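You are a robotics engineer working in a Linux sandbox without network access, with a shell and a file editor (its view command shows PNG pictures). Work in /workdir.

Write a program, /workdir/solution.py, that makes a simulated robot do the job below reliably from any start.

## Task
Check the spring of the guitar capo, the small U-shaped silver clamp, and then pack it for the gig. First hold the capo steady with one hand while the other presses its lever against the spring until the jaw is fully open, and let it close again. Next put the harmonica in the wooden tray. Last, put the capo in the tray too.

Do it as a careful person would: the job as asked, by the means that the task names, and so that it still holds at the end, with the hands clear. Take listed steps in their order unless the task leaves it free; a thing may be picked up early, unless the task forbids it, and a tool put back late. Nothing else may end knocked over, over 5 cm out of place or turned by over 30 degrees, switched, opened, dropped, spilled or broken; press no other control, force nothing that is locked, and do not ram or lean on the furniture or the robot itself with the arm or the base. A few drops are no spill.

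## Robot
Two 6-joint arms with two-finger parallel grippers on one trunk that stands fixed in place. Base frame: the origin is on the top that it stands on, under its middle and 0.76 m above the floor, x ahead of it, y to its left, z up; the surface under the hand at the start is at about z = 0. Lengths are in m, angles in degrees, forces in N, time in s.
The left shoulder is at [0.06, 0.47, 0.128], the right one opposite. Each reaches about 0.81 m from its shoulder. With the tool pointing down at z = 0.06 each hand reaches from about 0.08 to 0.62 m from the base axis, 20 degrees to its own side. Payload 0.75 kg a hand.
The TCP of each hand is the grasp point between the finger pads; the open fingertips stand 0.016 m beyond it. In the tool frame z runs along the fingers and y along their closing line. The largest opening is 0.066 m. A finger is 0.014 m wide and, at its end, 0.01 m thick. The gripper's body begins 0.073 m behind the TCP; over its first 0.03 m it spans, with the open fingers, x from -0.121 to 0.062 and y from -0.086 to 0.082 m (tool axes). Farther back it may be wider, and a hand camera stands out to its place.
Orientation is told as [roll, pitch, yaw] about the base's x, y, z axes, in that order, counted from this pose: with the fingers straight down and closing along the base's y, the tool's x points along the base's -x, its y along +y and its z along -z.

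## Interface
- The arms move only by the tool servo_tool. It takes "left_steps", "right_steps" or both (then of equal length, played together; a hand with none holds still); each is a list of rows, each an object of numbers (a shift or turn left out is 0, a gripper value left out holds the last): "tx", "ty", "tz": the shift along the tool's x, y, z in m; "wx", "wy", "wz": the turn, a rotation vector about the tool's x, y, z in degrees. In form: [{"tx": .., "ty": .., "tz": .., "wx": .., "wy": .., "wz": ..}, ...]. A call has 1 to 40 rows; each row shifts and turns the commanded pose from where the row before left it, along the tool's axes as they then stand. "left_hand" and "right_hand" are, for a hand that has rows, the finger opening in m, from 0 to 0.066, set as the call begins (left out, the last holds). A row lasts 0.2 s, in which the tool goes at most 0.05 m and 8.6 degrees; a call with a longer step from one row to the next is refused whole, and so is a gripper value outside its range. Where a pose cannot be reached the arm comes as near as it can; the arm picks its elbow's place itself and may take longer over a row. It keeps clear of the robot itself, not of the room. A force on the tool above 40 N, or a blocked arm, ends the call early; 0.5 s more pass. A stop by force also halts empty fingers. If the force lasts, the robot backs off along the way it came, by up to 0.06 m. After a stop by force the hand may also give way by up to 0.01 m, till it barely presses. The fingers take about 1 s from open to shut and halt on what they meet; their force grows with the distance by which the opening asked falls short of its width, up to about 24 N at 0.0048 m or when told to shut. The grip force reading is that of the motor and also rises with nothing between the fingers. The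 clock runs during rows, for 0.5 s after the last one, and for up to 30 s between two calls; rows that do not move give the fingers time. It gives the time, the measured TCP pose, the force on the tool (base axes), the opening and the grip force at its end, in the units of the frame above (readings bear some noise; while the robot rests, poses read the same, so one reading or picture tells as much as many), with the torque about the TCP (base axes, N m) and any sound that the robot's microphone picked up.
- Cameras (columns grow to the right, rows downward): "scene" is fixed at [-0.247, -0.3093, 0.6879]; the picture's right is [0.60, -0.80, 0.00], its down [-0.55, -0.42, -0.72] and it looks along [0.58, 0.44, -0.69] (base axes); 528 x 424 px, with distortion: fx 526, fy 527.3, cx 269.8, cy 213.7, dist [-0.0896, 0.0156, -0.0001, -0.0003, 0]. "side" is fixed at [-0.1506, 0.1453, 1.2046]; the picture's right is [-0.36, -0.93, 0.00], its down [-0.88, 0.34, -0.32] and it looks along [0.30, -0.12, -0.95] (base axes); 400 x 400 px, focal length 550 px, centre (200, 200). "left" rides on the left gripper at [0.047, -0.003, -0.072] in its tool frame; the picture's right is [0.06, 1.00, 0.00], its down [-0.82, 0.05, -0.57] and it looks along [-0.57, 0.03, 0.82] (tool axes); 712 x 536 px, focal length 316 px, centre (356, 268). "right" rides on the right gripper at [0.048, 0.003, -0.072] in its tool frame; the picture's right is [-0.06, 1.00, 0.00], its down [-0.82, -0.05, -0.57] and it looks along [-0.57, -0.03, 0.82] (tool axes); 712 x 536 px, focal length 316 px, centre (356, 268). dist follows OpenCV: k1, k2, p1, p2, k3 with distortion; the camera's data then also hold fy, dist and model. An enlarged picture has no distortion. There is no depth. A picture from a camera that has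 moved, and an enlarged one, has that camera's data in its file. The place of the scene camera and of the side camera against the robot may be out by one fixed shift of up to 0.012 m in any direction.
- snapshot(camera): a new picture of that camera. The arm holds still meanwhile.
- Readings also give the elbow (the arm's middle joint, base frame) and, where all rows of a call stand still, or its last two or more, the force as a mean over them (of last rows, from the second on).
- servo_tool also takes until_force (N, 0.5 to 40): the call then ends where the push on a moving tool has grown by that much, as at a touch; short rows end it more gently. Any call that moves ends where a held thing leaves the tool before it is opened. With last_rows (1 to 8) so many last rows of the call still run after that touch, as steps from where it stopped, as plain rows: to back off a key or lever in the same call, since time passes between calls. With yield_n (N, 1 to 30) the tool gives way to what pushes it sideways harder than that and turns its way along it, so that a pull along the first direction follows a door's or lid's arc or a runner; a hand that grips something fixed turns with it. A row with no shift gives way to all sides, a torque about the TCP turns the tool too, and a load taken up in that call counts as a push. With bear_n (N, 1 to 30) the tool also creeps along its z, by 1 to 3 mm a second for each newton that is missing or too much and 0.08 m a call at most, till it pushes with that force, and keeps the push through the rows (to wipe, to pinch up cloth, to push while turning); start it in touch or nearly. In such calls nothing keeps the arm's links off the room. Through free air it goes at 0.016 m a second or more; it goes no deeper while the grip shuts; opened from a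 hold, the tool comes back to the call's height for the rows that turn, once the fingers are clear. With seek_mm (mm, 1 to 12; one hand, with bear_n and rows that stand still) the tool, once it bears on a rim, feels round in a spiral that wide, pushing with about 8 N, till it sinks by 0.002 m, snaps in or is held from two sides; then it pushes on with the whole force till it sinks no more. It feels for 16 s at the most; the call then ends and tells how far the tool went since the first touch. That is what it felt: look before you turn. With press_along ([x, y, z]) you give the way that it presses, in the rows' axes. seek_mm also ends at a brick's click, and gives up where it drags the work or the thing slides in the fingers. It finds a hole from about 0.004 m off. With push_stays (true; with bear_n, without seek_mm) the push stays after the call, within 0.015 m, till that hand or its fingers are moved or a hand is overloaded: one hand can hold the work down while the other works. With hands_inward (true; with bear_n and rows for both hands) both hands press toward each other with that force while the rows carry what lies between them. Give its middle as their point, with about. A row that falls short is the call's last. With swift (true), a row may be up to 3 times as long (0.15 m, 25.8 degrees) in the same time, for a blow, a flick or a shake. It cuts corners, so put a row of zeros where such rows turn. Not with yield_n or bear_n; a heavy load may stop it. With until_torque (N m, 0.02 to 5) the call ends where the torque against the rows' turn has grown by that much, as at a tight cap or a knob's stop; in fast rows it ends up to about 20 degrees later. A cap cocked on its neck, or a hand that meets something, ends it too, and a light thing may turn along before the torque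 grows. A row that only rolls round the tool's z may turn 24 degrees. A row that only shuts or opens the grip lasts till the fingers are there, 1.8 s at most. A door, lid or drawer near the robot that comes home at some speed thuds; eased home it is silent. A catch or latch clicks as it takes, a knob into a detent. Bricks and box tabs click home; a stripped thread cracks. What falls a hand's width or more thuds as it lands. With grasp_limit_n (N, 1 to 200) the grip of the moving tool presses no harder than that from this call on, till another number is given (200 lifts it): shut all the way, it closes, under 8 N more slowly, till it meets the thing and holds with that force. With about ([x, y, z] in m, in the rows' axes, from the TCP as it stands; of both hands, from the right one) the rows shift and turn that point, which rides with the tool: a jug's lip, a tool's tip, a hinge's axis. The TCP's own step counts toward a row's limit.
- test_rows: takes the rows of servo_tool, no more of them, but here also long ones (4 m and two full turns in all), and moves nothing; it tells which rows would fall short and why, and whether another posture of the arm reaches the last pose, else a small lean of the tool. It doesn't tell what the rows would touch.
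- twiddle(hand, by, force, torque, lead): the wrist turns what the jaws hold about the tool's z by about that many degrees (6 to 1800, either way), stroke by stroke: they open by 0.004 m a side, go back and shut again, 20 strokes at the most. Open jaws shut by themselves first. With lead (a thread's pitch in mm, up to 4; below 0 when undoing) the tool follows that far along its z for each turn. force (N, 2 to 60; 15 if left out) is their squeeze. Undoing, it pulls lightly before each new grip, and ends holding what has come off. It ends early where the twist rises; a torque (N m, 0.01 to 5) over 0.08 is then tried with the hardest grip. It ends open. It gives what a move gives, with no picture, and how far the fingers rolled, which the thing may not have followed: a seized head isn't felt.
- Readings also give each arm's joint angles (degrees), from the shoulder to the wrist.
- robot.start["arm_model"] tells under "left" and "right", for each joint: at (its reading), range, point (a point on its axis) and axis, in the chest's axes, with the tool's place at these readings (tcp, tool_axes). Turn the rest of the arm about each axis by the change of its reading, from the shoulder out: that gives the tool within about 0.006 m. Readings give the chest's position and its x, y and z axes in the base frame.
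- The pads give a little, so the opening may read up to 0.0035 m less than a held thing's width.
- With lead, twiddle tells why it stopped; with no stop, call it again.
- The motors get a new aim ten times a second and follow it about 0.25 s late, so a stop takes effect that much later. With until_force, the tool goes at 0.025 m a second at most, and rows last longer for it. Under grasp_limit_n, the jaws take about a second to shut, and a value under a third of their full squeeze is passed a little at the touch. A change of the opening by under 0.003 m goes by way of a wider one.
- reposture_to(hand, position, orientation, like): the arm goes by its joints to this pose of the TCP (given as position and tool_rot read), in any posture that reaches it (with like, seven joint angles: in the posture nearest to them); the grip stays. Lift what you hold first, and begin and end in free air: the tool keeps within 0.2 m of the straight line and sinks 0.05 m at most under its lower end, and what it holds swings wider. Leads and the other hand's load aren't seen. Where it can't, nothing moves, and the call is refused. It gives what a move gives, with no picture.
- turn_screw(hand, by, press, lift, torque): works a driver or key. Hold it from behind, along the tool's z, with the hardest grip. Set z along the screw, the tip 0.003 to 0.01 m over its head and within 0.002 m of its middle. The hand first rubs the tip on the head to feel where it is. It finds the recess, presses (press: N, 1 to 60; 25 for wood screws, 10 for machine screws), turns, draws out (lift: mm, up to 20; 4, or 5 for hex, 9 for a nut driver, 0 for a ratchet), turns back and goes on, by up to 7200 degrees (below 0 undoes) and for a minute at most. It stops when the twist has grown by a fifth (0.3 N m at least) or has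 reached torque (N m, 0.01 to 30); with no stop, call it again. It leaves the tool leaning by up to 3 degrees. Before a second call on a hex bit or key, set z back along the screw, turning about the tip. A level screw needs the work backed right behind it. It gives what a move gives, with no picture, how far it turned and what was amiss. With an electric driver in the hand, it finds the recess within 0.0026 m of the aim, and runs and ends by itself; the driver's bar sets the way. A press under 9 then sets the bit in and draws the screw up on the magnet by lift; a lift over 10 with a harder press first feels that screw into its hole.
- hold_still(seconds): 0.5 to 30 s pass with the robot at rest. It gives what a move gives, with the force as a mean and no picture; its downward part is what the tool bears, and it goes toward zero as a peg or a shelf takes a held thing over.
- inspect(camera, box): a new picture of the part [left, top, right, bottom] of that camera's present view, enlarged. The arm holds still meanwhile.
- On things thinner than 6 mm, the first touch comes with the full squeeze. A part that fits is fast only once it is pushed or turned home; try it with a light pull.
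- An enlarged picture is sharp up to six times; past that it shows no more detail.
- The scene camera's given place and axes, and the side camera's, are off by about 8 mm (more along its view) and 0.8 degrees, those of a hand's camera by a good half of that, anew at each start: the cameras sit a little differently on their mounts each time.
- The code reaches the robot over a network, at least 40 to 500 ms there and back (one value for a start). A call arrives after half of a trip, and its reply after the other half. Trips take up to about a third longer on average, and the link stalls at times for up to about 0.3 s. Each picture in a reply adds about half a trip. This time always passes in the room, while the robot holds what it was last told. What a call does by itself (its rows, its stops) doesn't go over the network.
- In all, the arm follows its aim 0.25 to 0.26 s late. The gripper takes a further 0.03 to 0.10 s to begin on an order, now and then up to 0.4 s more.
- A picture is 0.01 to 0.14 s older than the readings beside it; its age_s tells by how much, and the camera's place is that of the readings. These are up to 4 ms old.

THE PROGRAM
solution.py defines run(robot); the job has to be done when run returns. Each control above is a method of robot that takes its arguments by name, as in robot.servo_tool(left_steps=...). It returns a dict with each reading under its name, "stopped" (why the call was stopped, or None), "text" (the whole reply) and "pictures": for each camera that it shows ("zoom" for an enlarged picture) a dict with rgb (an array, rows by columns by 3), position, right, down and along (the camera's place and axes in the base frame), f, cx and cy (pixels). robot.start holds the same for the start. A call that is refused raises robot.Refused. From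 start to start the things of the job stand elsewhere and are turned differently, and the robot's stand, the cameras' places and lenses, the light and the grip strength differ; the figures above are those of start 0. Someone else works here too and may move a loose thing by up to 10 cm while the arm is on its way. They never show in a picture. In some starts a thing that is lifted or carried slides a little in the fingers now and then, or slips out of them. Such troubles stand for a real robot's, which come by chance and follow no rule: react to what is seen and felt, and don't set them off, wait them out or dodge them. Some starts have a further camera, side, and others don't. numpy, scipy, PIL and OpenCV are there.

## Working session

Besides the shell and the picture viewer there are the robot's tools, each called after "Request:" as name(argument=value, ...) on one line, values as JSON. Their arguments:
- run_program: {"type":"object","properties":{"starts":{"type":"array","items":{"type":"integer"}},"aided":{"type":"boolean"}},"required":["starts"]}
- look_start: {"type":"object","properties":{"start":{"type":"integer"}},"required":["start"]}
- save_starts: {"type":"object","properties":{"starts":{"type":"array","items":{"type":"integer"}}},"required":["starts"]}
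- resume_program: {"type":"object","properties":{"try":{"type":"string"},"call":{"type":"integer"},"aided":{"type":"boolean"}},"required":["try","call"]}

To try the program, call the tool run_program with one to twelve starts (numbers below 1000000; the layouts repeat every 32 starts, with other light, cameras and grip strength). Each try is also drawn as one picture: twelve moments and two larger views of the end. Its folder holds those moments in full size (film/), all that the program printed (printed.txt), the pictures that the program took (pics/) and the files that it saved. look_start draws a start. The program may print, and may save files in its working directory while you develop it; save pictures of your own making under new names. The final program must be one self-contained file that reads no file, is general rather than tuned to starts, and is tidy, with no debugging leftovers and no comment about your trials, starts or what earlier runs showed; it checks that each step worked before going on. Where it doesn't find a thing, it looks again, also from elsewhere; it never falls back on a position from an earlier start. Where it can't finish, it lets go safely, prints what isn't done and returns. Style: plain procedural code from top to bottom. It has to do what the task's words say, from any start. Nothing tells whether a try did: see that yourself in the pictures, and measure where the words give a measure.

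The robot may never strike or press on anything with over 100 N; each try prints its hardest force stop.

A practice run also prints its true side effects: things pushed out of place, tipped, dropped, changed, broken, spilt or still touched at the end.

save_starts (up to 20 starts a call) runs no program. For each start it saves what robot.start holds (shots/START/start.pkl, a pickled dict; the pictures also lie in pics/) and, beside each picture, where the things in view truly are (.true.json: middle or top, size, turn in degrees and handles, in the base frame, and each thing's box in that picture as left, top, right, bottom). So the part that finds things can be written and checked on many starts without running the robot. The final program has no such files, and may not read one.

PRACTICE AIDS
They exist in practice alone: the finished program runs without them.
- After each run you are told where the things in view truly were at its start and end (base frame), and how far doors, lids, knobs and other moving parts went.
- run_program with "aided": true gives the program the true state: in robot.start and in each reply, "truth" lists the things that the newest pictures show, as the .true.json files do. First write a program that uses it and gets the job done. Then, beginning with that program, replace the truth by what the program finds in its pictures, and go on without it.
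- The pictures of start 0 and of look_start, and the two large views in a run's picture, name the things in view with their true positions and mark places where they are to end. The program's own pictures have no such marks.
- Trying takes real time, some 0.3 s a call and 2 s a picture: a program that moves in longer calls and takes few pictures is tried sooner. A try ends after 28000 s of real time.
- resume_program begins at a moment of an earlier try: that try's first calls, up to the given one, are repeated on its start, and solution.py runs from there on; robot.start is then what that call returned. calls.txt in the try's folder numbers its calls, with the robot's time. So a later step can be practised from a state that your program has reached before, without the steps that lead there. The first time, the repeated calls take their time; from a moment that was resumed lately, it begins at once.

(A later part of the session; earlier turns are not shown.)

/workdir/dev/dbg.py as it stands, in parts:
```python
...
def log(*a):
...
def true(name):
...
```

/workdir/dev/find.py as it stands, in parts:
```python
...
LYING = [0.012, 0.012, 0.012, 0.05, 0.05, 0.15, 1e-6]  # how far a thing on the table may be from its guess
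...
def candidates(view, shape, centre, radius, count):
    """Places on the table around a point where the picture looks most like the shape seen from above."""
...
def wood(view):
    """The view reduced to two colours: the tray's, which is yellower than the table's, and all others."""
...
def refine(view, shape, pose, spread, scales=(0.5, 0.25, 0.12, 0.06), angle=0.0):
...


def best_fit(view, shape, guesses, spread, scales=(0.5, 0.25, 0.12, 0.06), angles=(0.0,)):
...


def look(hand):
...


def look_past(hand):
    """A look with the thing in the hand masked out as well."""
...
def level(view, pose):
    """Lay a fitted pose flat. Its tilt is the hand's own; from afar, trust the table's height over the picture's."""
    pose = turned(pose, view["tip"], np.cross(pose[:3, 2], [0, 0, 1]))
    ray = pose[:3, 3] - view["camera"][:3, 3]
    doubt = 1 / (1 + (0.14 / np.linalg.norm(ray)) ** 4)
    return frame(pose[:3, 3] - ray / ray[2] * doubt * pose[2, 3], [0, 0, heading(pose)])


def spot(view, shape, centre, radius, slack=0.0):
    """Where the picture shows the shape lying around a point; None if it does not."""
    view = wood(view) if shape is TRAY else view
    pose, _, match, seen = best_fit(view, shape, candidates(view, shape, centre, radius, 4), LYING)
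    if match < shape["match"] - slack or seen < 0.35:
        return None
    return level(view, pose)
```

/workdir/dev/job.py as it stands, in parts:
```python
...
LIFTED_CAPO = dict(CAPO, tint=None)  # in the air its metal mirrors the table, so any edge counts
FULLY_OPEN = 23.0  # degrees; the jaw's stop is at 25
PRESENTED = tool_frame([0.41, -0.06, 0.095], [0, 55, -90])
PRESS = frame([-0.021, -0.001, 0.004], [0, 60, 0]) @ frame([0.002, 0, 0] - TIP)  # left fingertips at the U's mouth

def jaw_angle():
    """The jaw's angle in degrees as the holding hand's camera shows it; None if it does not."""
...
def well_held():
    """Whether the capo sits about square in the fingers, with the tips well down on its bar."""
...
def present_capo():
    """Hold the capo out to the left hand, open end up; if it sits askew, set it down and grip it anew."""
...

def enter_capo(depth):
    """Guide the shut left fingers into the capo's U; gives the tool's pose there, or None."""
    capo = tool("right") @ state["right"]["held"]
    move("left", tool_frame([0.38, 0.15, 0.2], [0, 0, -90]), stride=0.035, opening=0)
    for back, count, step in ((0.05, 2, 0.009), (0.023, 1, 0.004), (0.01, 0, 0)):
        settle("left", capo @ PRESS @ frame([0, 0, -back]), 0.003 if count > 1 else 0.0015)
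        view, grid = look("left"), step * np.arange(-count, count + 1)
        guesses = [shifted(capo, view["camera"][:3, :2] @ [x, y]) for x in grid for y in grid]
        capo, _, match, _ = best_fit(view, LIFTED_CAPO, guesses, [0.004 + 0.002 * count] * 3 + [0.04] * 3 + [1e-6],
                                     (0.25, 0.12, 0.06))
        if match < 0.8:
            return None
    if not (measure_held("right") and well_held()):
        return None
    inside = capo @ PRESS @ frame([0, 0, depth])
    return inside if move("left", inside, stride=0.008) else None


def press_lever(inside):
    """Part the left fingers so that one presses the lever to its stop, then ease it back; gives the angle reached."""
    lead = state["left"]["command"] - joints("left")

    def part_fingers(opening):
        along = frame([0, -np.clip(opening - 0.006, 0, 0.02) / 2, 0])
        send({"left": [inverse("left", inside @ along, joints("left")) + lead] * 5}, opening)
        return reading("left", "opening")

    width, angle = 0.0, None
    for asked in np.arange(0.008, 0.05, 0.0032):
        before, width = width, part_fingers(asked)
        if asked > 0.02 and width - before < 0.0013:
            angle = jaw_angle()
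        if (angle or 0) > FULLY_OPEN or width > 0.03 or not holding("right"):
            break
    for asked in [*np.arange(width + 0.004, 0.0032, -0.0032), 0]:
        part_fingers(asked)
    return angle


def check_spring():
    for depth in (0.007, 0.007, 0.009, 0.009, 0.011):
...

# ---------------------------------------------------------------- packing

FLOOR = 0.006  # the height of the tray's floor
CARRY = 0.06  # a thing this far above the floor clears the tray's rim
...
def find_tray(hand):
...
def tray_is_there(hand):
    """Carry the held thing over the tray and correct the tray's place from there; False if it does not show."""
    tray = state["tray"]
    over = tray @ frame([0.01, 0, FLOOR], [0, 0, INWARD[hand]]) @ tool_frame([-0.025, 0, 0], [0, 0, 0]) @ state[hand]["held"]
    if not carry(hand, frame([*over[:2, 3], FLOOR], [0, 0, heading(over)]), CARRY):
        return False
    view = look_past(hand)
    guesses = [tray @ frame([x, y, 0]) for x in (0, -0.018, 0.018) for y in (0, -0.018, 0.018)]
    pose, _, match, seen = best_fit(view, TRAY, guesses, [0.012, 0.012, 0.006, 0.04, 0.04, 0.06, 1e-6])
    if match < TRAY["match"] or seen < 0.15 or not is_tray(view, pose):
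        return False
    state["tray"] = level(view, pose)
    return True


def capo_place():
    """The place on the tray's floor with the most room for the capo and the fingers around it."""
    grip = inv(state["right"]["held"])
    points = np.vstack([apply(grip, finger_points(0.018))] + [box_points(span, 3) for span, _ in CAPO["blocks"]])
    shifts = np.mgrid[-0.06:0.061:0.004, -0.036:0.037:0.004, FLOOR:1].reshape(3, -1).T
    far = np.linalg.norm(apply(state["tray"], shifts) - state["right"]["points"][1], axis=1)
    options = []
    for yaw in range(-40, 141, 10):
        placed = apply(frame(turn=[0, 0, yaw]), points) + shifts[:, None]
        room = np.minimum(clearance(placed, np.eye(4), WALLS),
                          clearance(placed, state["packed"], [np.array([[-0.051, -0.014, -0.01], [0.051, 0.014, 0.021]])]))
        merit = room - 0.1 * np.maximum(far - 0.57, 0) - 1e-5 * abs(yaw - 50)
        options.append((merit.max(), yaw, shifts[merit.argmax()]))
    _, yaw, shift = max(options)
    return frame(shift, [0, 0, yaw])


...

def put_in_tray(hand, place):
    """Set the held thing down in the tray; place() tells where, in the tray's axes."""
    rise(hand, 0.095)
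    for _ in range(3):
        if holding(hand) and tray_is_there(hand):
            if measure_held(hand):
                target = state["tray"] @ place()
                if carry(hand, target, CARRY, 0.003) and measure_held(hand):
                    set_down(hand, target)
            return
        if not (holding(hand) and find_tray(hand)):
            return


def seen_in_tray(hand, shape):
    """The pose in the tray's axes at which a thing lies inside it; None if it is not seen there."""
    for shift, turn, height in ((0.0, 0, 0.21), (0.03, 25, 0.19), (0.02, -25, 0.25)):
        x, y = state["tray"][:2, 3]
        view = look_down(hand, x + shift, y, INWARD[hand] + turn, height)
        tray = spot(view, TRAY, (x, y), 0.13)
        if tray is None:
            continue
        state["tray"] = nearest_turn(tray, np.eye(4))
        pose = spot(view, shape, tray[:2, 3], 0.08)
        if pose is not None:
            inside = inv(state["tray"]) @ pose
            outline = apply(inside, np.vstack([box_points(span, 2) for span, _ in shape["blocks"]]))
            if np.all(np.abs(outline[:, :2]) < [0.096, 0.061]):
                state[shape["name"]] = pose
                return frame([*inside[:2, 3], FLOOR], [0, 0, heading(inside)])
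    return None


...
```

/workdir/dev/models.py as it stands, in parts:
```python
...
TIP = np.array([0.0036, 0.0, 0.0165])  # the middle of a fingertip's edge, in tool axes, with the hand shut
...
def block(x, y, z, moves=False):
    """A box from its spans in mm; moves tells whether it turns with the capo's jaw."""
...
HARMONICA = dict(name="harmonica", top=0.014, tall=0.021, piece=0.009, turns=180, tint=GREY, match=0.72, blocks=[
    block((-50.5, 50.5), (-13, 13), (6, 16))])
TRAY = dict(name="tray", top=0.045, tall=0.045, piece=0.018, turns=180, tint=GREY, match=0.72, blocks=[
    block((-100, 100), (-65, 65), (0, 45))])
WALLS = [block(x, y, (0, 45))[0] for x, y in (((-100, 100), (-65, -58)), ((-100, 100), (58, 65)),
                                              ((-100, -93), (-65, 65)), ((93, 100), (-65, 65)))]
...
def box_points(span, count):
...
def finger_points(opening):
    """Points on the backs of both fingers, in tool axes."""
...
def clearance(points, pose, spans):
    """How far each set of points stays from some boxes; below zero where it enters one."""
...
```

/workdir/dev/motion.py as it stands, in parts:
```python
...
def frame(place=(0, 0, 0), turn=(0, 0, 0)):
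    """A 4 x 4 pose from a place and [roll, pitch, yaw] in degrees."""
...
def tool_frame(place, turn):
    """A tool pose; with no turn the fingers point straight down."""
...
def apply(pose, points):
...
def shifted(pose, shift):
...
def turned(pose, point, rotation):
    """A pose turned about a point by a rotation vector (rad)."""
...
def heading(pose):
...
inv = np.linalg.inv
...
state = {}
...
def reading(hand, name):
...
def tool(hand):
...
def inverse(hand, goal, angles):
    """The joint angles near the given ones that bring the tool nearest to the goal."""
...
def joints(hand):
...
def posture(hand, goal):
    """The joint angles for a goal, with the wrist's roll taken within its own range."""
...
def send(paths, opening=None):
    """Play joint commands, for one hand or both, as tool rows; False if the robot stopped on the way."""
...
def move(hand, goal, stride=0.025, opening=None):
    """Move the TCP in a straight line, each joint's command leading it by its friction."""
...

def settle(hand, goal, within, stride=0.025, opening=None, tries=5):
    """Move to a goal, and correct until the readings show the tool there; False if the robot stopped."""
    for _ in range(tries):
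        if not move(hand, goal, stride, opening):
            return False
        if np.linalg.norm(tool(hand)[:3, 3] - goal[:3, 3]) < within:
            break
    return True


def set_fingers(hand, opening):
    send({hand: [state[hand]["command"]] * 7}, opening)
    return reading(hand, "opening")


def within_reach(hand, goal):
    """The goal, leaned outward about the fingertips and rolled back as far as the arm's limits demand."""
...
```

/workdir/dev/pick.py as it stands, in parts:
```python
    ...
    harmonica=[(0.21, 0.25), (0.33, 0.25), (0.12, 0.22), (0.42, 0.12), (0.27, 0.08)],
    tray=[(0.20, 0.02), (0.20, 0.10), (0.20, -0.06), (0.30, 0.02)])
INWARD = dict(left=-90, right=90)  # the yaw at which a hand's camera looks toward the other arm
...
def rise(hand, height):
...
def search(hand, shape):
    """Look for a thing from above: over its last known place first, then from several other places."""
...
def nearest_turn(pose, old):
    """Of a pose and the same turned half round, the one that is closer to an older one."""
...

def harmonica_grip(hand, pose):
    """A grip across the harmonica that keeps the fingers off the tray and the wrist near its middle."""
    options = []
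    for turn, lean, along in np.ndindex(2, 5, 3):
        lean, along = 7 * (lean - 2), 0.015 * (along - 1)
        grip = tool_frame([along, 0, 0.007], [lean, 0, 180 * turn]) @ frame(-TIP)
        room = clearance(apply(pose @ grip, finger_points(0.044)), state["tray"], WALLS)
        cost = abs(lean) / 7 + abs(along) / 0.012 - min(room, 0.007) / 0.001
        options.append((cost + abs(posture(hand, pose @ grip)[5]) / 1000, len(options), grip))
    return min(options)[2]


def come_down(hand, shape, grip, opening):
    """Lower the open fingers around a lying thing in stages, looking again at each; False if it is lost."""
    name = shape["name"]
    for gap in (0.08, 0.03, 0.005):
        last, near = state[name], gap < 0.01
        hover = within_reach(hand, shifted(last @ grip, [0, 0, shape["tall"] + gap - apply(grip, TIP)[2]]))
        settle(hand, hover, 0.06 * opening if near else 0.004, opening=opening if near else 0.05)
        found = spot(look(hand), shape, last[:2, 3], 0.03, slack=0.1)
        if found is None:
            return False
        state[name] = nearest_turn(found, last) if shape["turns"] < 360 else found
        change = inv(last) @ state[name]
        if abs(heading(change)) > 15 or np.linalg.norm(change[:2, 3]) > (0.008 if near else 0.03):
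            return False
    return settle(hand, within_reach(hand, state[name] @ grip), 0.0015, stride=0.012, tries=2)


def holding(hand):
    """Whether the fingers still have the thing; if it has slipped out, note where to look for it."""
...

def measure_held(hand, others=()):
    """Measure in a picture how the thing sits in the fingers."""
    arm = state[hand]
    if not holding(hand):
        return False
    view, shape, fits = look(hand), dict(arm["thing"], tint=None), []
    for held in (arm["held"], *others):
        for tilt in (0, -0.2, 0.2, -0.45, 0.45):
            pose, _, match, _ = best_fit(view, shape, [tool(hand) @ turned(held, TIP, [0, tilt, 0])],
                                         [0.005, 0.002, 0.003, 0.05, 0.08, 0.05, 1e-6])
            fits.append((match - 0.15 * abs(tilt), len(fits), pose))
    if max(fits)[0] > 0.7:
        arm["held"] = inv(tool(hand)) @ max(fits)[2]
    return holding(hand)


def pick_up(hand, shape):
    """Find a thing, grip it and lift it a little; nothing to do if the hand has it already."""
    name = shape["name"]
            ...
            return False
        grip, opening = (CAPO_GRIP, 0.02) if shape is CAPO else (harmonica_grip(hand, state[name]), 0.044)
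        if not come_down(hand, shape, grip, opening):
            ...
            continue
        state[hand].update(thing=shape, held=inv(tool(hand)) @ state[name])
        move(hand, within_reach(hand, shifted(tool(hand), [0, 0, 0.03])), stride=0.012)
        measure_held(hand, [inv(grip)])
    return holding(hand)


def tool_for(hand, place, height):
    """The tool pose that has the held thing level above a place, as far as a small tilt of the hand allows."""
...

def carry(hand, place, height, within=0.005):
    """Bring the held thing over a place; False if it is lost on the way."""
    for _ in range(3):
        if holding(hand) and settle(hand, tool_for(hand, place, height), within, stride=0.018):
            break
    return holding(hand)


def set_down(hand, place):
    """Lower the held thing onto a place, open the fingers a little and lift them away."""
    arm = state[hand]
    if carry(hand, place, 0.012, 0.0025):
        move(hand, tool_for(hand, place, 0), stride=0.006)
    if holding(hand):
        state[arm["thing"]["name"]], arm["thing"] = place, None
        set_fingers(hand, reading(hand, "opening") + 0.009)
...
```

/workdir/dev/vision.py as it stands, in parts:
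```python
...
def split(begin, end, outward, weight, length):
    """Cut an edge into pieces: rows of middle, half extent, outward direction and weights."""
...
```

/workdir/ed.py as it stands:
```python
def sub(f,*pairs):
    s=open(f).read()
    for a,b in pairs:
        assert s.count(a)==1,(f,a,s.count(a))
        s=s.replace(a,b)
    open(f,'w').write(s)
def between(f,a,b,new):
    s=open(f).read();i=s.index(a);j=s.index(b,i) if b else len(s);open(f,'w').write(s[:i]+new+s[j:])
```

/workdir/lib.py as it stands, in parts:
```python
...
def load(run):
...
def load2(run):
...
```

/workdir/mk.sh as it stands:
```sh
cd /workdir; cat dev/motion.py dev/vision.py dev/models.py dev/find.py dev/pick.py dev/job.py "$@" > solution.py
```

```bash
cd /workdir && cat > t27.py <<'E'
exec(open('lib.py').read())
import json,re
out=[]
for s in range(32):
    T={}
    for f in glob.glob(f'shots/{s}/pics/*.true.json'):
        j=json.load(open(f));j=j if isinstance(j,list) else j.get('things',j)
        for x in j:
            if 'centre' in x: T[x['name']]=x
    if s==0: print(list(T))
    h,t,c=(frame(T[n]['centre'][:2]+[0],[0,0,T[n]['yaw']]) for n in ('harmonica','wooden tray','guitar capo'))
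    P=apply(h,box_points(np.array([[-.051,-.014,.01],[.051,.014,.01]]),9));Q=apply(c,box_points(np.array([[-.033,-.02,.01],[.033,.02,.01]]),9))
    out.append((round(clearance(P,t,WALLS)*1e3),s,round(heading(inv(t)@h)),round(clearance(Q,t,WALLS)*1e3)))
print(sorted(out)[:10],min(o[3] for o in out))
F=[]
for f in glob.glob('runs/01[67]_*/log.txt'):
    for l in open(f):
        r=re.search(r'move (\w+) \[(.*?)\] err \[(.*?)\] \S+ F \[(.*?)\]',l)
        if r: F.append([float(x) for k in (2,3,4) for x in r[k].split()])
F=np.array(F);print(len(F));print(F[F[:,8]>11][:,[2,5,6,7,8]].astype(int).tolist())
L=load2('runs/017_start18');l=L[23];p=level(L[22]['view'],L[22]['fits'][0][3][0])
S=dict(HARMONICA,blocks=[block((-50,50),(-12.5,12.5),(11,17))])
for sh in (HARMONICA,S):
  for g in [p]+candidates(l['view'],sh,p[:2,3],.03,4):
    r=refine(l['view'],sh,g,LYING);print(np.round(r[0][:3,3]*1e3),round(heading(r[0])),'%.2f'%r[2],end=' | ')
  print()
E
python t27.py
```

```text
['guitar capo', 'capo jaw', 'harmonica', 'patch lead', 'aa battery', 'patch lead plug', 'drive gain knob', 'drive tone knob', 'wooden tray', 'echo time knob', 'echo mix knob', 'drive pedal', 'drive pedal footswitch', 'echo pedal']Traceback (most recent call last):
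  File "/workdir/t27.py", line 11, in <module>
    h,t,c=(frame(T[n]['centre'][:2]+[0],[0,0,T[n]['yaw']]) for n in ('harmonica','wooden tray','guitar capo'))
    ^^^^^
  File "/workdir/t27.py", line 11, in <genexpr>
    h,t,c=(frame(T[n]['centre'][:2]+[0],[0,0,T[n]['yaw']]) for n in ('harmonica','wooden tray','guitar capo'))
                 ~^^^
KeyError: 'wooden tray'
```

```bash
cd /workdir && sed -i "s/^    if s==0: print(list(T))/    if not all(n in T for n in ('harmonica','wooden tray','guitar capo')): print('skip',s,end=' ');continue/" t27.py && python t27.py
```

```text
skip 4 [(15, 18, -8, 140), (31, 23, -19, 133), (34, 0, 50, 72), (41, 7, -137, 68), (47, 25, -11, 99), (53, 31, 135, 71), (67, 15, -48, 167), (74, 27, 88, 72), (75, 16, 73, 52), (80, 1, 52, 119)] 27
440
[[116, 0, -5, -3, 14], [17, 0, 2, 2, 12], [42, 14, -1, 3, 26], [17, 7, 1, 5, 32], [17, 9, -2, 8, 29], [18, 7, 0, 2, 25], [18, 7, 0, 1, 24], [17, 7, 0, 5, 34], [43, 10, 0, -10, 17], [43, 7, 1, -15, 24], [43, 7, 1, -17, 32], [43, 7, 0, 0, 13], [43, 7, 0, -9, 21], [43, 7, 0, -8, 29], [43, 7, -2, -3, 12], [43, 7, 0, -2, 18], [43, 7, 1, -8, 29], [31, 17, 1, -1, 26]]
[248. 115.   1.] -179 0.63 | [248. 115.   1.] -179 0.63 | [248. 115.   1.] 1 0.63 | [248. 115.   1.] -179 0.63 | [248. 115.  -0.] 2 0.63 | 
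[247. 116.   2.] -178 0.66 | [248. 116.   2.] -178 0.67 | [248. 115.   1.] 2 0.68 | [226. 126.  29.] 173 0.69 | [248. 115.   0.] 3 0.68 | 
```

```bash
cd /workdir && python - <<'E'
exec(open('ed.py').read())
between('dev/motion.py','def settle','def set_fingers','''def settle(hand, goal, within, stride=0.025, opening=None, tries=5):
    """Move to a goal, and correct until the readings show the tool there; False if something is in the way."""
    for _ in range(tries):
        if not move(hand, goal, stride, opening):
            return False
        error = tool(hand)[:3, 3] - goal[:3, 3]
        if error[2] > 0.003 and reading(hand, "ft_force")[2] > 15:
            move(hand, shifted(tool(hand), [0, 0, error[2]]))
            return False
        if np.linalg.norm(error) < within:
            break
    return True


''')
sub('dev/models.py',('block((-50.5, 50.5), (-13, 13), (6, 16))','block((-50, 50), (-12.6, 12.6), (10, 17))'))
between('dev/find.py','def spot(',None,'''def spot(view, shape, centre, radius, expected=None):
    """Where the picture shows the shape lying around a point, best of all where it is expected; None if nowhere."""
    view = wood(view) if shape is TRAY else view
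    pose, _, match, seen = best_fit(view, shape, candidates(view, shape, centre, radius, 4), LYING)
    if expected is not None:
        guesses = [expected @ frame([0, shift * shape["piece"], 0]) for shift in (0, -0.4, 0.4)]
        near = best_fit(view, shape, guesses, np.multiply(LYING, 0.5), (0.2, 0.1, 0.06))
        if near[2] + 0.06 > match:
            pose, match, seen = near[0], near[2] + 0.06, near[3]
    return level(view, pose) if match > shape["match"] and seen > (0.15 if shape is TRAY else 0.4) else None
''')
sub('dev/find.py',('(0.14 / np.linalg.norm(ray)) ** 4','(0.125 / np.linalg.norm(ray)) ** 4'))
sub('dev/pick.py',('tray=[(0.20, 0.02), (0.20, 0.10), (0.20, -0.06), (0.30, 0.02)]','tray=[(0.20, 0.05), (0.20, 0.14), (0.20, -0.04), (0.30, 0.05)]'),
 ('found = spot(look(hand), shape, last[:2, 3], 0.03, slack=0.1)','found = spot(look(hand), shape, last[:2, 3], 0.03, last)'),
 ('    return settle(hand, within_reach(hand, state[name] @ grip), 0.0015, stride=0.012, tries=2)\n',
  '''    goal = within_reach(hand, state[name] @ grip)
    settle(hand, goal, 0.0015, stride=0.012, tries=2)
    return np.linalg.norm(tool(hand)[:3, 3] - goal[:3, 3]) < 0.009
'''),
 ('(harmonica_grip(hand, state[name]), 0.044)','(harmonica_grip(hand, state[name]), 0.042)'),
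 ('''        state[hand].update(thing=shape, held=inv(tool(hand)) @ state[name])
''','''        held = inv(tool(hand)) @ state[name]
        held = turned(held, TIP, np.cross(held[:3, 1], [0, np.sign(held[1, 1]), 0]))  # the pads square it up
        state[hand].update(thing=shape, held=shifted(held, [0, -apply(held @ grip, TIP)[1], 0]))
'''),
 ('measure_held(hand, [inv(grip)])','measure_held(hand)'))
between('dev/pick.py','def harmonica_grip','def come_down','''def harmonica_grip(hand, pose):
    """A grip across the harmonica that keeps the fingers off the tray and the wrist near its middle."""
    tray = spot(look(hand), TRAY, state["tray"][:2, 3], 0.04)
    options = []
    for turn, lean, along in np.ndindex(2, 7, 3):
        lean, along = 7 * (lean - 3), 0.012 * (along - 1)
        grip = tool_frame([along, 0, 0.008 + 0.0002 * abs(lean)], [lean, 0, 180 * turn]) @ frame(-TIP)
        room = clearance(apply(pose @ grip, finger_points(0.047)), state["tray"] if tray is None else tray, WALLS)
        cost = (lean / 8) ** 2 + abs(along) / 0.008 - min(room, 0.008) / 0.001
        options.append((cost + abs(posture(hand, pose @ grip)[5]) / 100, len(options), grip))
    return min(options)[2]


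''')
between('dev/pick.py','def measure_held','def pick_up','''def measure_held(hand):
    """Measure in a picture how the thing sits in the fingers."""
    arm = state[hand]
    if not holding(hand):
        return False
    view, shape, fits = look(hand), dict(arm["thing"], tint=None), []
    for tilt in (0, -0.2, 0.2, -0.45, 0.45):
        pose, _, match, _ = best_fit(view, shape, [tool(hand) @ turned(arm["held"], TIP, [0, tilt, 0])],
                                     [0.005, 0.002, 0.003, 0.05, 0.08, 0.05, 1e-6])
        fits.append((match - 0.15 * abs(tilt), len(fits), pose))
    if max(fits)[0] > 0.7:
        arm["held"] = inv(tool(hand)) @ max(fits)[2]
    return holding(hand)


''')
between('dev/pick.py','def carry(',None,'''def carry(hand, place, height, within=0.005):
    """Bring the held thing over a place; False if it is lost on the way or something is in its way."""
    return holding(hand) and settle(hand, tool_for(hand, place, height), within, stride=0.018) and holding(hand)


def set_down(hand, place):
    """Lower the held thing onto a place, open the fingers a little and lift them away; keep it if it lands too high."""
    arm = state[hand]
    if carry(hand, place, 0.012, 0.0025):
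        settle(hand, tool_for(hand, place, 0), 0.003, stride=0.006, tries=1)
    if holding(hand) and tool(hand)[2, 3] < tool_for(hand, place, 0)[2, 3] + 0.017:
        state[arm["thing"]["name"]], arm["thing"] = place, None
        set_fingers(hand, reading(hand, "opening") + 0.009)
    rise(hand, 0.12)
''')
sub('dev/job.py',('PRESS = frame([-0.021, -0.001, 0.004], [0, 60, 0]) @ frame([0.002, 0, 0] - TIP)  # left fingertips at the U\'s mouth',
 'PRESS = frame([-0.019, 0.0005, 0.008], [0, 55, 15]) @ frame(-TIP)  # the left fingertips just inside the U'))
between('dev/job.py','def enter_capo','\n\n# ---------------------------------------------------------------- packing','''def enter_capo(depth):
    """Guide the shut left fingers into the capo's U; gives the tool's pose there, or None."""
    capo = tool("right") @ state["right"]["held"]
    move("left", STAND_BY, stride=0.035, opening=0.066)
    for back, count, step in ((0.055, 2, 0.009), (0.032, 1, 0.004), (0.015, 0, 0)):
        if not count:
            set_fingers("left", 0)
        settle("left", capo @ PRESS @ frame([0, 0, -back]), 0.003 if count else 0.0015, tries=3)
        view, grid = look("left"), step * np.arange(-count, count + 1)
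        guesses = [shifted(capo, view["camera"][:3, :2] @ [x, y]) for x in grid for y in grid]
        capo, _, match, _ = best_fit(view, LIFTED_CAPO, guesses, [0.002 + 0.003 * count] * 3 + [0.03] * 3 + [1e-6],
                                     (0.25, 0.12, 0.06))
        if match < 0.76:
            return None
    if not (measure_held("right") and well_held()):
        return None
    inside = capo @ PRESS @ frame([0, 0, depth])
    return inside if move("left", inside, stride=0.008) else None


def press_lever(inside):
    """Part the left fingers so that one presses the lever to its stop, then ease it back; gives the angle reached."""
    lead = state["left"]["command"] - joints("left")

    def part_fingers(opening):
        along = frame([0, -np.clip(opening - 0.01, 0, 0.02) / 2, 0])
        send({"left": [inverse("left", inside @ along, joints("left")) + lead] * 5}, opening)
        return reading("left", "opening")

    width, angle = 0.0, None
    for asked in np.arange(0.008, 0.05, 0.0032):
        before, width = width, part_fingers(asked)
        if asked > 0.017 and asked - width < 0.001:  # no spring to be felt: the finger is off the lever
            return None
        if asked > 0.02 and width - before < 0.0013:
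            angle = jaw_angle()
        if (angle or 0) > FULLY_OPEN or not holding("right"):
            break
    for asked in [*np.arange(width + 0.004, 0.0032, -0.0032), 0]:
        part_fingers(asked)
    return angle


def check_spring():
    for depth in (0, 0.002, 0, 0.004, 0.002):
        if not present_capo():
            return False
        inside = enter_capo(depth)
        opened = None if inside is None else press_lever(inside)
        outward = (tool("right") @ state["right"]["held"])[:3, :2] @ -PRESS[:2, 2]  # a pull this way cannot tip the capo
        move("left", shifted(tool("left"), 0.03 * outward), stride=0.005)
        move("left", tool("left") @ frame([0, 0, -0.05]))
        closed = jaw_angle()
        move("left", STAND_BY, stride=0.035)
        if opened is not None and opened > FULLY_OPEN and (closed is None or closed < 5):
            return True
    return False
''')
sub('dev/job.py',('PRESS = frame','STAND_BY = tool_frame([0.36, 0.17, 0.2], [0, 0, -90])\nPRESS = frame'))
between('dev/job.py','    view = look_past(hand)\n    guesses','def capo_place','''    tray = spot(look_past(hand), TRAY, tray[:2, 3], 0.04, tray)
    if tray is not None:
        state["tray"] = nearest_turn(tray, np.eye(4))
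    return tray is not None


''')
between('dev/job.py','def put_in_tray','def seen_in_tray','''def put_in_tray(hand, place):
    """Set the held thing down in the tray; place() tells where, in the tray's axes."""
    for _ in range(3):
        rise(hand, 0.095)
        if holding(hand) and tray_is_there(hand) and measure_held(hand):
            target = state["tray"] @ place()
            if carry(hand, target, CARRY, 0.003) and measure_held(hand):
                set_down(hand, target)
        if not (holding(hand) and find_tray(hand)):
            return


''')
sub('dev/job.py',('finger_points(0.018)','finger_points(0.023)'))
E
cat > t28.py <<'E'
exec(open('lib.py').read())
for run,idx in (('017_start18',range(22,37)),):
    L=load2('runs/'+run)
    for i in idx:
        if np.linalg.norm(L[i]['view']['camera'][:3,3]-L[i]['fits'][0][3][0][:3,3])>.25: continue
        p=level(L[i-1]['view'],L[i-1]['fits'][0][3][0]);r=spot(L[i]['view'],HARMONICA,p[:2,3],.03,p)
        print(i,None if r is None else (np.round(r[:3,3]*1e3),round(heading(r))),end=' | ')
E
python t28.py; sh mk.sh dev/dbg.py; python -c "import ast;ast.parse(open('solution.py').read())"
```

```text
22 (array([246., 122.,  -0.]), 173) | 23 (array([247., 124.,   0.]), 174) | 24 (array([246., 126.,   0.]), 173) | 26 (array([243., 124.,  -0.]), -6) | 27 (array([242., 125.,  -1.]), -6) | 28 (array([238., 124.,  -3.]), 173) | 30 (array([243., 123.,  -0.]), -6) | 31 (array([239., 123.,  -3.]), 173) | 32 (array([238., 124.,  -4.]), 173) | 34 (array([243., 123.,  -0.]), -6) | 35 (array([243., 125.,  -1.]), -6) | 36 (array([239., 124.,  -3.]), 173) | 
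```

Request:
run_program(starts=[18,13,23,5,6,8], aided=true)

```text
start 18: the program ran to its end; ended at 415 s after 157 calls; force stops 0; side effects: none; picture: runs/018_start18/film.png
truly, at the start (base frame, m): guitar capo middle [0.374, -0.214, 0.006], turned -61.0 degrees; capo jaw middle [0.361, -0.22, 0.006], turned to -0.0 degrees (shut 0.0, open 25.0); harmonica middle [0.248, 0.129, 0.011], turned -8.0 degrees; wooden tray top [0.17, 0.03, 0.006], turned 0.0 degrees; aa battery middle [0.3, 0.0, 0.007], turned 0.0 degrees; patch lead middle [0.258, -0.225, 0.011]; wooden tray middle [0.17, 0.03, 0.023], turned 0.0 degrees; patch lead plug middle [0.199, -0.181, 0.018], turned -90.0 degrees; patch lead plug middle [0.199, -0.269, 0.018], turned -90.0 degrees; drive tone knob middle [0.166, -0.182, 0.043], turned to 135.0 degrees (shut 0.0, open 270.0); echo time knob middle [0.166, -0.268, 0.043], turned to 135.0 degrees (shut 0.0, open 270.0); drive gain knob middle [0.166, -0.148, 0.043], turned to 135.0 degrees (shut 0.0, open 270.0); echo mix knob middle [0.166, -0.302, 0.043], turned to 135.0 degrees (shut 0.0, open 270.0); drive pedal middle [0.13, -0.165, 0.018], turned -90.0 degrees; echo pedal middle [0.13, -0.285, 0.018], turned -90.0 degrees; drive pedal footswitch middle [0.094, -0.165, 0.046], slid to -0.0 (shut 0.0, open 0.002)
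truly, at the end (base frame, m): guitar capo middle [0.225, 0.026, 0.012], turned 89.0 degrees; capo jaw middle [0.239, 0.025, 0.012], turned to -0.0 degrees (shut 0.0, open 25.0); harmonica middle [0.14, 0.025, 0.017], turned 33.0 degrees; wooden tray top [0.17, 0.029, 0.006], turned 0.0 degrees; patch lead middle [0.258, -0.225, 0.011]; patch lead plug middle [0.199, -0.269, 0.018], turned -90.0 degrees; patch lead plug middle [0.199, -0.181, 0.018], turned -90.0 degrees; power strip switch middle [0.502, 0.365, 0.04], turned to 12.0 degrees (shut -12.0, open 12.0); echo time knob middle [0.166, -0.268, 0.043], turned to 135.0 degrees (shut 0.0, open 270.0); echo mix knob middle [0.166, -0.302, 0.043], turned to 135.0 degrees (shut 0.0, open 270.0); drive tone knob middle [0.166, -0.182, 0.043], turned to 135.0 degrees (shut 0.0, open 270.0); drive gain knob middle [0.166, -0.148, 0.043], turned to 135.0 degrees (shut 0.0, open 270.0); pick tin middle [0.27, 0.52, 0.012], turned 0.0 degrees; guitar pick middle [0.285, 0.521, 0.005], turned -180.0 degrees; echo pedal middle [0.13, -0.285, 0.018], turned -90.0 degrees; drive pedal middle [0.13, -0.165, 0.018], turned -90.0 degrees
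truly, parts that move: capo jaw turns from 0 (shut) to 25 (open) degrees: -0 at the start, -0 to 25 on the way, -0 at the end; drive tone knob turns from 0 (shut) to 270 (open) degrees: 135 at the start, 135 to 135 on the way, 135 at the end; echo time knob turns from 0 (shut) to 270 (open) degrees: 135 at the start, 135 to 135 on the way, 135 at the end; drive gain knob turns from 0 (shut) to 270 (open) degrees: 135 at the start, 135 to 135 on the way, 135 at the end; echo mix knob turns from 0 (shut) to 270 (open) degrees: 135 at the start, 135 to 135 on the way, 135 at the end; drive pedal footswitch slides from 0 (shut) to 2 (open) mm: -0 at the start, -0 to -0 on the way, -0 at the end; power strip switch turns from -12 (shut) to 12 (open) degrees: 12 at the start, 12 to 12 on the way, 12 at the end; echo pedal footswitch slides from 0 (shut) to 2 (open) mm: -0 at the start, -0 to -0 on the way, -0 at the end
All done.

start 13: the program ran to its end; ended at 318 s after 108 calls; force stops 0; side effects: none; picture: runs/018_start13/film.png
truly, at the start (base frame, m): guitar capo middle [0.385, -0.005, 0.006], turned -126.0 degrees; capo jaw middle [0.374, 0.003, 0.006], turned to -0.0 degrees (shut 0.0, open 25.0); harmonica middle [0.24, 0.355, 0.011], turned 117.0 degrees; wooden tray top [0.17, 0.08, 0.006], turned 0.0 degrees; drive gain knob middle [0.166, -0.098, 0.043], turned to 135.0 degrees (shut 0.0, open 270.0); aa battery middle [0.3, 0.05, 0.007], turned 0.0 degrees; drive tone knob middle [0.166, -0.132, 0.043], turned to 135.0 degrees (shut 0.0, open 270.0); patch lead plug middle [0.199, -0.131, 0.018], turned -90.0 degrees; patch lead middle [0.258, -0.175, 0.011]; wooden tray middle [0.17, 0.08, 0.023], turned 0.0 degrees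; drive pedal middle [0.13, -0.115, 0.018], turned -90.0 degrees; echo time knob middle [0.166, -0.218, 0.043], turned to 135.0 degrees (shut 0.0, open 270.0); patch lead plug middle [0.199, -0.219, 0.018], turned -90.0 degrees; echo mix knob middle [0.166, -0.252, 0.043], turned to 135.0 degrees (shut 0.0, open 270.0); power strip switch middle [0.502, 0.415, 0.04], turned to 12.0 degrees (shut -12.0, open 12.0); echo pedal middle [0.13, -0.235, 0.018], turned -90.0 degrees
truly, at the end (base frame, m): guitar capo middle [0.206, 0.063, 0.012], turned -2.0 degrees; capo jaw middle [0.206, 0.049, 0.012], turned to -0.0 degrees (shut 0.0, open 25.0); harmonica middle [0.141, 0.087, 0.017], turned -147.0 degrees; wooden tray top [0.17, 0.08, 0.006], turned 0.0 degrees; patch lead middle [0.258, -0.175, 0.011]; patch lead plug middle [0.199, -0.219, 0.018], turned -90.0 degrees; echo mix knob middle [0.166, -0.252, 0.043], turned to 135.0 degrees (shut 0.0, open 270.0); echo time knob middle [0.166, -0.218, 0.043], turned to 135.0 degrees (shut 0.0, open 270.0); power strip switch middle [0.502, 0.415, 0.04], turned to 12.0 degrees (shut -12.0, open 12.0); patch lead plug middle [0.199, -0.131, 0.018], turned -90.0 degrees; drive tone knob middle [0.166, -0.132, 0.043], turned to 135.0 degrees (shut 0.0, open 270.0); drive gain knob middle [0.166, -0.098, 0.043], turned to 135.0 degrees (shut 0.0, open 270.0); echo pedal middle [0.13, -0.235, 0.018], turned -90.0 degrees; pick tin middle [0.27, 0.57, 0.012], turned 0.0 degrees; wooden tray middle [0.17, 0.08, 0.023], turned 0.0 degrees; guitar pick middle [0.285, 0.571, 0.005], turned -180.0 degrees
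truly, parts that move: capo jaw turns from 0 (shut) to 25 (open) degrees: -0 at the start, -0 to 25 on the way, -0 at the end; drive gain knob turns from 0 (shut) to 270 (open) degrees: 135 at the start, 135 to 135 on the way, 135 at the end; drive tone knob turns from 0 (shut) to 270 (open) degrees: 135 at the start, 135 to 135 on the way, 135 at the end; echo time knob turns from 0 (shut) to 270 (open) degrees: 135 at the start, 135 to 135 on the way, 135 at the end; echo mix knob turns from 0 (shut) to 270 (open) degrees: 135 at the start, 135 to 135 on the way, 135 at the end; power strip switch turns from -12 (shut) to 12 (open) degrees: 12 at the start, 12 to 12 on the way, 12 at the end; drive pedal footswitch slides from 0 (shut) to 2 (open) mm: -0 at the start, -0 to -0 on the way, -0 at the end; echo pedal footswitch slides from 0 (shut) to 2 (open) mm: -0 at the start, -0 to -0 on the way, -0 at the end
All done.

start 23: the program ran to its end; ended at 330 s after 114 calls; force stops 0; side effects: none; picture: runs/018_start23/film.png
truly, at the start (base frame, m): guitar capo middle [0.491, -0.06, 0.006], turned 160.0 degrees; capo jaw middle [0.496, -0.047, 0.006], turned to -0.0 degrees (shut 0.0, open 25.0); harmonica middle [0.307, 0.154, 0.011], turned -19.0 degrees; wooden tray top [0.22, 0.03, 0.006], turned 0.0 degrees; drive gain knob middle [0.216, -0.148, 0.043], turned to 135.0 degrees (shut 0.0, open 270.0); drive tone knob middle [0.216, -0.182, 0.043], turned to 135.0 degrees (shut 0.0, open 270.0); patch lead plug middle [0.249, -0.181, 0.018], turned -90.0 degrees; patch lead middle [0.308, -0.225, 0.011]; wooden tray middle [0.22, 0.03, 0.023], turned 0.0 degrees; echo time knob middle [0.216, -0.268, 0.043], turned to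 135.0 degrees (shut 0.0, open 270.0); aa battery middle [0.35, 0.0, 0.007], turned 0.0 degrees; patch lead plug middle [0.249, -0.269, 0.018], turned -90.0 degrees; drive pedal middle [0.18, -0.165, 0.018], turned -90.0 degrees; echo mix knob middle [0.216, -0.302, 0.043], turned to 135.0 degrees (shut 0.0, open 270.0); echo pedal middle [0.18, -0.285, 0.018], turned -90.0 degrees; power strip switch middle [0.552, 0.365, 0.04], turned to 12.0 degrees (shut -12.0, open 12.0)
truly, at the end (base frame, m): guitar capo middle [0.27, 0.004, 0.012], turned 1.0 degrees; capo jaw middle [0.27, -0.01, 0.012], turned to -0.0 degrees (shut 0.0, open 25.0); harmonica middle [0.197, 0.034, 0.017], turned 34.0 degrees; wooden tray top [0.22, 0.03, 0.006], turned 0.0 degrees; patch lead middle [0.308, -0.225, 0.011]; patch lead plug middle [0.249, -0.269, 0.018], turned -90.0 degrees; echo time knob middle [0.216, -0.268, 0.043], turned to 135.0 degrees (shut 0.0, open 270.0); patch lead plug middle [0.249, -0.181, 0.018], turned -90.0 degrees; echo mix knob middle [0.216, -0.302, 0.043], turned to 135.0 degrees (shut 0.0, open 270.0); drive tone knob middle [0.216, -0.182, 0.043], turned to 135.0 degrees (shut 0.0, open 270.0); drive gain knob middle [0.216, -0.148, 0.043], turned to 135.0 degrees (shut 0.0, open 270.0); echo pedal middle [0.18, -0.285, 0.018], turned -90.0 degrees; pick tin middle [0.32, 0.52, 0.012], turned 0.0 degrees; guitar pick middle [0.305, 0.519, 0.005], turned 0.0 degrees; guitar pick middle [0.335, 0.521, 0.005], turned -180.0 degrees; echo pedal footswitch middle [0.144, -0.285, 0.046], slid to -0.0 (shut 0.0, open 0.002)
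truly, parts that move: capo jaw turns from 0 (shut) to 25 (open) degrees: -0 at the start, -0 to 25 on the way, -0 at the end; drive gain knob turns from 0 (shut) to 270 (open) degrees: 135 at the start, 135 to 135 on the way, 135 at the end; drive tone knob turns from 0 (shut) to 270 (open) degrees: 135 at the start, 135 to 135 on the way, 135 at the end; echo time knob turns from 0 (shut) to 270 (open) degrees: 135 at the start, 135 to 135 on the way, 135 at the end; echo mix knob turns from 0 (shut) to 270 (open) degrees: 135 at the start, 135 to 135 on the way, 135 at the end; power strip switch turns from -12 (shut) to 12 (open) degrees: 12 at the start, 12 to 12 on the way, 12 at the end; echo pedal footswitch slides from 0 (shut) to 2 (open) mm: -0 at the start, -0 to -0 on the way, -0 at the end; drive pedal footswitch slides from 0 (shut) to 2 (open) mm: -0 at the start, -0 to -0 on the way, -0 at the end
All done.

start 5: the program ran to its end; ended at 431 s after 158 calls; force stops 0; side effects: none; picture: runs/018_start5/film.png
truly, at the start (base frame, m): guitar capo middle [0.29, -0.111, 0.006], turned -60.0 degrees; capo jaw middle [0.277, -0.118, 0.006], turned to -0.0 degrees (shut 0.0, open 25.0); harmonica middle [0.139, 0.301, 0.011], turned -152.0 degrees; wooden tray top [0.17, 0.03, 0.006], turned 0.0 degrees; aa battery middle [0.3, 0.0, 0.007], turned 0.0 degrees; drive gain knob middle [0.166, -0.148, 0.043], turned to 135.0 degrees (shut 0.0, open 270.0); patch lead plug middle [0.199, -0.181, 0.018], turned -90.0 degrees; patch lead middle [0.258, -0.225, 0.011]; drive tone knob middle [0.166, -0.182, 0.043], turned to 135.0 degrees (shut 0.0, open 270.0); wooden tray middle [0.17, 0.03, 0.023], turned 0.0 degrees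; power strip switch middle [0.502, 0.365, 0.04], turned to 12.0 degrees (shut -12.0, open 12.0); drive pedal middle [0.13, -0.165, 0.018], turned -90.0 degrees; patch lead plug middle [0.199, -0.269, 0.018], turned -90.0 degrees; echo time knob middle [0.166, -0.268, 0.043], turned to 135.0 degrees (shut 0.0, open 270.0); drive pedal footswitch middle [0.094, -0.165, 0.046], slid to -0.0 (shut 0.0, open 0.002); echo mix knob middle [0.166, -0.302, 0.043], turned to 135.0 degrees (shut 0.0, open 270.0)
truly, at the end (base frame, m): guitar capo middle [0.213, 0.008, 0.012], turned 1.0 degrees; capo jaw middle [0.213, -0.006, 0.012], turned to -0.0 degrees (shut 0.0, open 25.0); harmonica middle [0.144, 0.038, 0.017], turned -146.0 degrees; wooden tray top [0.17, 0.03, 0.006], turned 0.0 degrees; patch lead middle [0.258, -0.225, 0.011]; patch lead plug middle [0.199, -0.269, 0.018], turned -90.0 degrees; power strip switch middle [0.502, 0.365, 0.04], turned to 12.0 degrees (shut -12.0, open 12.0); patch lead plug middle [0.199, -0.181, 0.018], turned -90.0 degrees; echo time knob middle [0.166, -0.268, 0.043], turned to 135.0 degrees (shut 0.0, open 270.0); drive tone knob middle [0.166, -0.182, 0.043], turned to 135.0 degrees (shut 0.0, open 270.0); echo mix knob middle [0.166, -0.302, 0.043], turned to 135.0 degrees (shut 0.0, open 270.0); pick tin middle [0.27, 0.52, 0.012], turned 0.0 degrees; drive gain knob middle [0.166, -0.148, 0.043], turned to 135.0 degrees (shut 0.0, open 270.0); guitar pick middle [0.285, 0.521, 0.005], turned -180.0 degrees; guitar pick middle [0.255, 0.519, 0.005], turned 0.0 degrees; echo pedal middle [0.13, -0.285, 0.018], turned -90.0 degrees
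truly, parts that move: capo jaw turns from 0 (shut) to 25 (open) degrees: -0 at the start, -0 to 25 on the way, -0 at the end; drive gain knob turns from 0 (shut) to 270 (open) degrees: 135 at the start, 135 to 135 on the way, 135 at the end; drive tone knob turns from 0 (shut) to 270 (open) degrees: 135 at the start, 135 to 135 on the way, 135 at the end; power strip switch turns from -12 (shut) to 12 (open) degrees: 12 at the start, 12 to 12 on the way, 12 at the end; echo time knob turns from 0 (shut) to 270 (open) degrees: 135 at the start, 135 to 135 on the way, 135 at the end; drive pedal footswitch slides from 0 (shut) to 2 (open) mm: -0 at the start, -0 to -0 on the way, -0 at the end; echo mix knob turns from 0 (shut) to 270 (open) degrees: 135 at the start, 135 to 135 on the way, 135 at the end; top pedestal drawer slides from 0 (shut) to 455 (open) mm: 0 at the start, 0 to 0 on the way, 0 at the end
All done.

start 6: the program ran to its end; ended at 255 s after 113 calls; force stops 0; side effects: none; picture: runs/018_start6/film.png
truly, at the start (base frame, m): guitar capo middle [0.384, -0.078, 0.006], turned -34.0 degrees; capo jaw middle [0.376, -0.089, 0.006], turned to -0.0 degrees (shut 0.0, open 25.0); harmonica middle [0.178, 0.319, 0.011], turned -17.0 degrees; wooden tray top [0.22, 0.03, 0.006], turned 0.0 degrees; drive gain knob middle [0.216, -0.148, 0.043], turned to 135.0 degrees (shut 0.0, open 270.0); drive tone knob middle [0.216, -0.182, 0.043], turned to 135.0 degrees (shut 0.0, open 270.0); wooden tray middle [0.22, 0.03, 0.023], turned 0.0 degrees; aa battery middle [0.35, 0.0, 0.007], turned 0.0 degrees; patch lead plug middle [0.249, -0.181, 0.018], turned -90.0 degrees; drive pedal footswitch middle [0.144, -0.165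, 0.046], slid to -0.0 (shut 0.0, open 0.002); drive pedal middle [0.18, -0.165, 0.018], turned -90.0 degrees; patch lead middle [0.308, -0.225, 0.011]; power strip switch middle [0.552, 0.365, 0.04], turned to 12.0 degrees (shut -12.0, open 12.0); echo time knob middle [0.216, -0.268, 0.043], turned to 135.0 degrees (shut 0.0, open 270.0); patch lead plug middle [0.249, -0.269, 0.018], turned -90.0 degrees; echo mix knob middle [0.216, -0.302, 0.043], turned to 135.0 degrees (shut 0.0, open 270.0)
truly, at the end (base frame, m): guitar capo middle [0.404, -0.112, 0.006], turned -4.0 degrees; capo jaw middle [0.402, -0.126, 0.006], turned to -0.0 degrees (shut 0.0, open 25.0); harmonica middle [0.178, 0.319, 0.011], turned -17.0 degrees; wooden tray top [0.22, 0.03, 0.006], turned 0.0 degrees; patch lead middle [0.308, -0.225, 0.011]; patch lead plug middle [0.249, -0.269, 0.018], turned -90.0 degrees; echo time knob middle [0.216, -0.268, 0.043], turned to 135.0 degrees (shut 0.0, open 270.0); patch lead plug middle [0.249, -0.181, 0.018], turned -90.0 degrees; drive tone knob middle [0.216, -0.182, 0.043], turned to 135.0 degrees (shut 0.0, open 270.0); echo mix knob middle [0.216, -0.302, 0.043], turned to 135.0 degrees (shut 0.0, open 270.0); drive gain knob middle [0.216, -0.148, 0.043], turned to 135.0 degrees (shut 0.0, open 270.0); pick tin middle [0.32, 0.52, 0.012], turned 0.0 degrees; guitar pick middle [0.305, 0.519, 0.005], turned 0.0 degrees; guitar pick middle [0.335, 0.521, 0.005], turned -180.0 degrees; echo pedal middle [0.18, -0.285, 0.018], turned -90.0 degrees; drive pedal middle [0.18, -0.165, 0.018], turned -90.0 degrees
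truly, parts that move: capo jaw turns from 0 (shut) to 25 (open) degrees: -0 at the start, -0 to -0 on the way, -0 at the end; drive gain knob turns from 0 (shut) to 270 (open) degrees: 135 at the start, 135 to 135 on the way, 135 at the end; drive tone knob turns from 0 (shut) to 270 (open) degrees: 135 at the start, 135 to 135 on the way, 135 at the end; drive pedal footswitch slides from 0 (shut) to 2 (open) mm: -0 at the start, -0 to -0 on the way, -0 at the end; power strip switch turns from -12 (shut) to 12 (open) degrees: 12 at the start, 12 to 12 on the way, 12 at the end; echo time knob turns from 0 (shut) to 270 (open) degrees: 135 at the start, 135 to 135 on the way, 135 at the end; echo mix knob turns from 0 (shut) to 270 (open) degrees: 135 at the start, 135 to 135 on the way, 135 at the end
Not done: check the capo's spring; put the harmonica in the tray; put the capo in the tray

start 8: the program ran to its end; ended at 469 s after 183 calls; force stops 0; side effects: none; picture: runs/018_start8/film.png
truly, at the start (base frame, m): guitar capo middle [0.388, -0.003, 0.006], turned -19.0 degrees; capo jaw middle [0.383, -0.016, 0.006], turned to -0.0 degrees (shut 0.0, open 25.0); harmonica middle [0.19, 0.235, 0.011], turned 30.0 degrees; wooden tray top [0.17, 0.03, 0.006], turned 0.0 degrees; drive gain knob middle [0.166, -0.148, 0.043], turned to 135.0 degrees (shut 0.0, open 270.0); aa battery middle [0.3, 0.0, 0.007], turned 0.0 degrees; drive tone knob middle [0.166, -0.182, 0.043], turned to 135.0 degrees (shut 0.0, open 270.0); patch lead plug middle [0.199, -0.181, 0.018], turned -90.0 degrees; wooden tray middle [0.17, 0.03, 0.023], turned 0.0 degrees; patch lead middle [0.258, -0.225, 0.011]; drive pedal middle [0.13, -0.165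, 0.018], turned -90.0 degrees; drive pedal footswitch middle [0.094, -0.165, 0.046], slid to -0.0 (shut 0.0, open 0.002); power strip switch middle [0.502, 0.365, 0.04], turned to 12.0 degrees (shut -12.0, open 12.0); echo time knob middle [0.166, -0.268, 0.043], turned to 135.0 degrees (shut 0.0, open 270.0); patch lead plug middle [0.199, -0.269, 0.018], turned -90.0 degrees; echo mix knob middle [0.166, -0.302, 0.043], turned to 135.0 degrees (shut 0.0, open 270.0)
truly, at the end (base frame, m): guitar capo middle [0.408, -0.114, 0.006], turned -89.0 degrees; capo jaw middle [0.394, -0.114, 0.006], turned to -0.0 degrees (shut 0.0, open 25.0); harmonica middle [0.19, 0.235, 0.011], turned 30.0 degrees; wooden tray top [0.17, 0.03, 0.006], turned 0.0 degrees; patch lead middle [0.258, -0.225, 0.011]; patch lead plug middle [0.199, -0.269, 0.018], turned -90.0 degrees; power strip switch middle [0.502, 0.365, 0.04], turned to 12.0 degrees (shut -12.0, open 12.0); patch lead plug middle [0.199, -0.181, 0.018], turned -90.0 degrees; echo time knob middle [0.166, -0.268, 0.043], turned to 135.0 degrees (shut 0.0, open 270.0); drive tone knob middle [0.166, -0.182, 0.043], turned to 135.0 degrees (shut 0.0, open 270.0); echo mix knob middle [0.166, -0.302, 0.043], turned to 135.0 degrees (shut 0.0, open 270.0); pick tin middle [0.27, 0.52, 0.012], turned 0.0 degrees; guitar pick middle [0.285, 0.521, 0.005], turned -180.0 degrees; drive gain knob middle [0.166, -0.148, 0.043], turned to 135.0 degrees (shut 0.0, open 270.0); guitar pick middle [0.255, 0.519, 0.005], turned 0.0 degrees; echo pedal middle [0.13, -0.285, 0.018], turned -90.0 degrees
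truly, parts that move: capo jaw turns from 0 (shut) to 25 (open) degrees: -0 at the start, -0 to 25 on the way, -0 at the end; drive gain knob turns from 0 (shut) to 270 (open) degrees: 135 at the start, 135 to 135 on the way, 135 at the end; drive tone knob turns from 0 (shut) to 270 (open) degrees: 135 at the start, 135 to 135 on the way, 135 at the end; drive pedal footswitch slides from 0 (shut) to 2 (open) mm: -0 at the start, -0 to -0 on the way, -0 at the end; power strip switch turns from -12 (shut) to 12 (open) degrees: 12 at the start, 12 to 12 on the way, 12 at the end; echo time knob turns from 0 (shut) to 270 (open) degrees: 135 at the start, 135 to 135 on the way, 135 at the end; echo mix knob turns from 0 (shut) to 270 (open) degrees: 135 at the start, 135 to 135 on the way, 135 at the end
Not done: check the capo's spring; put the harmonica in the tray; put the capo in the tray
```

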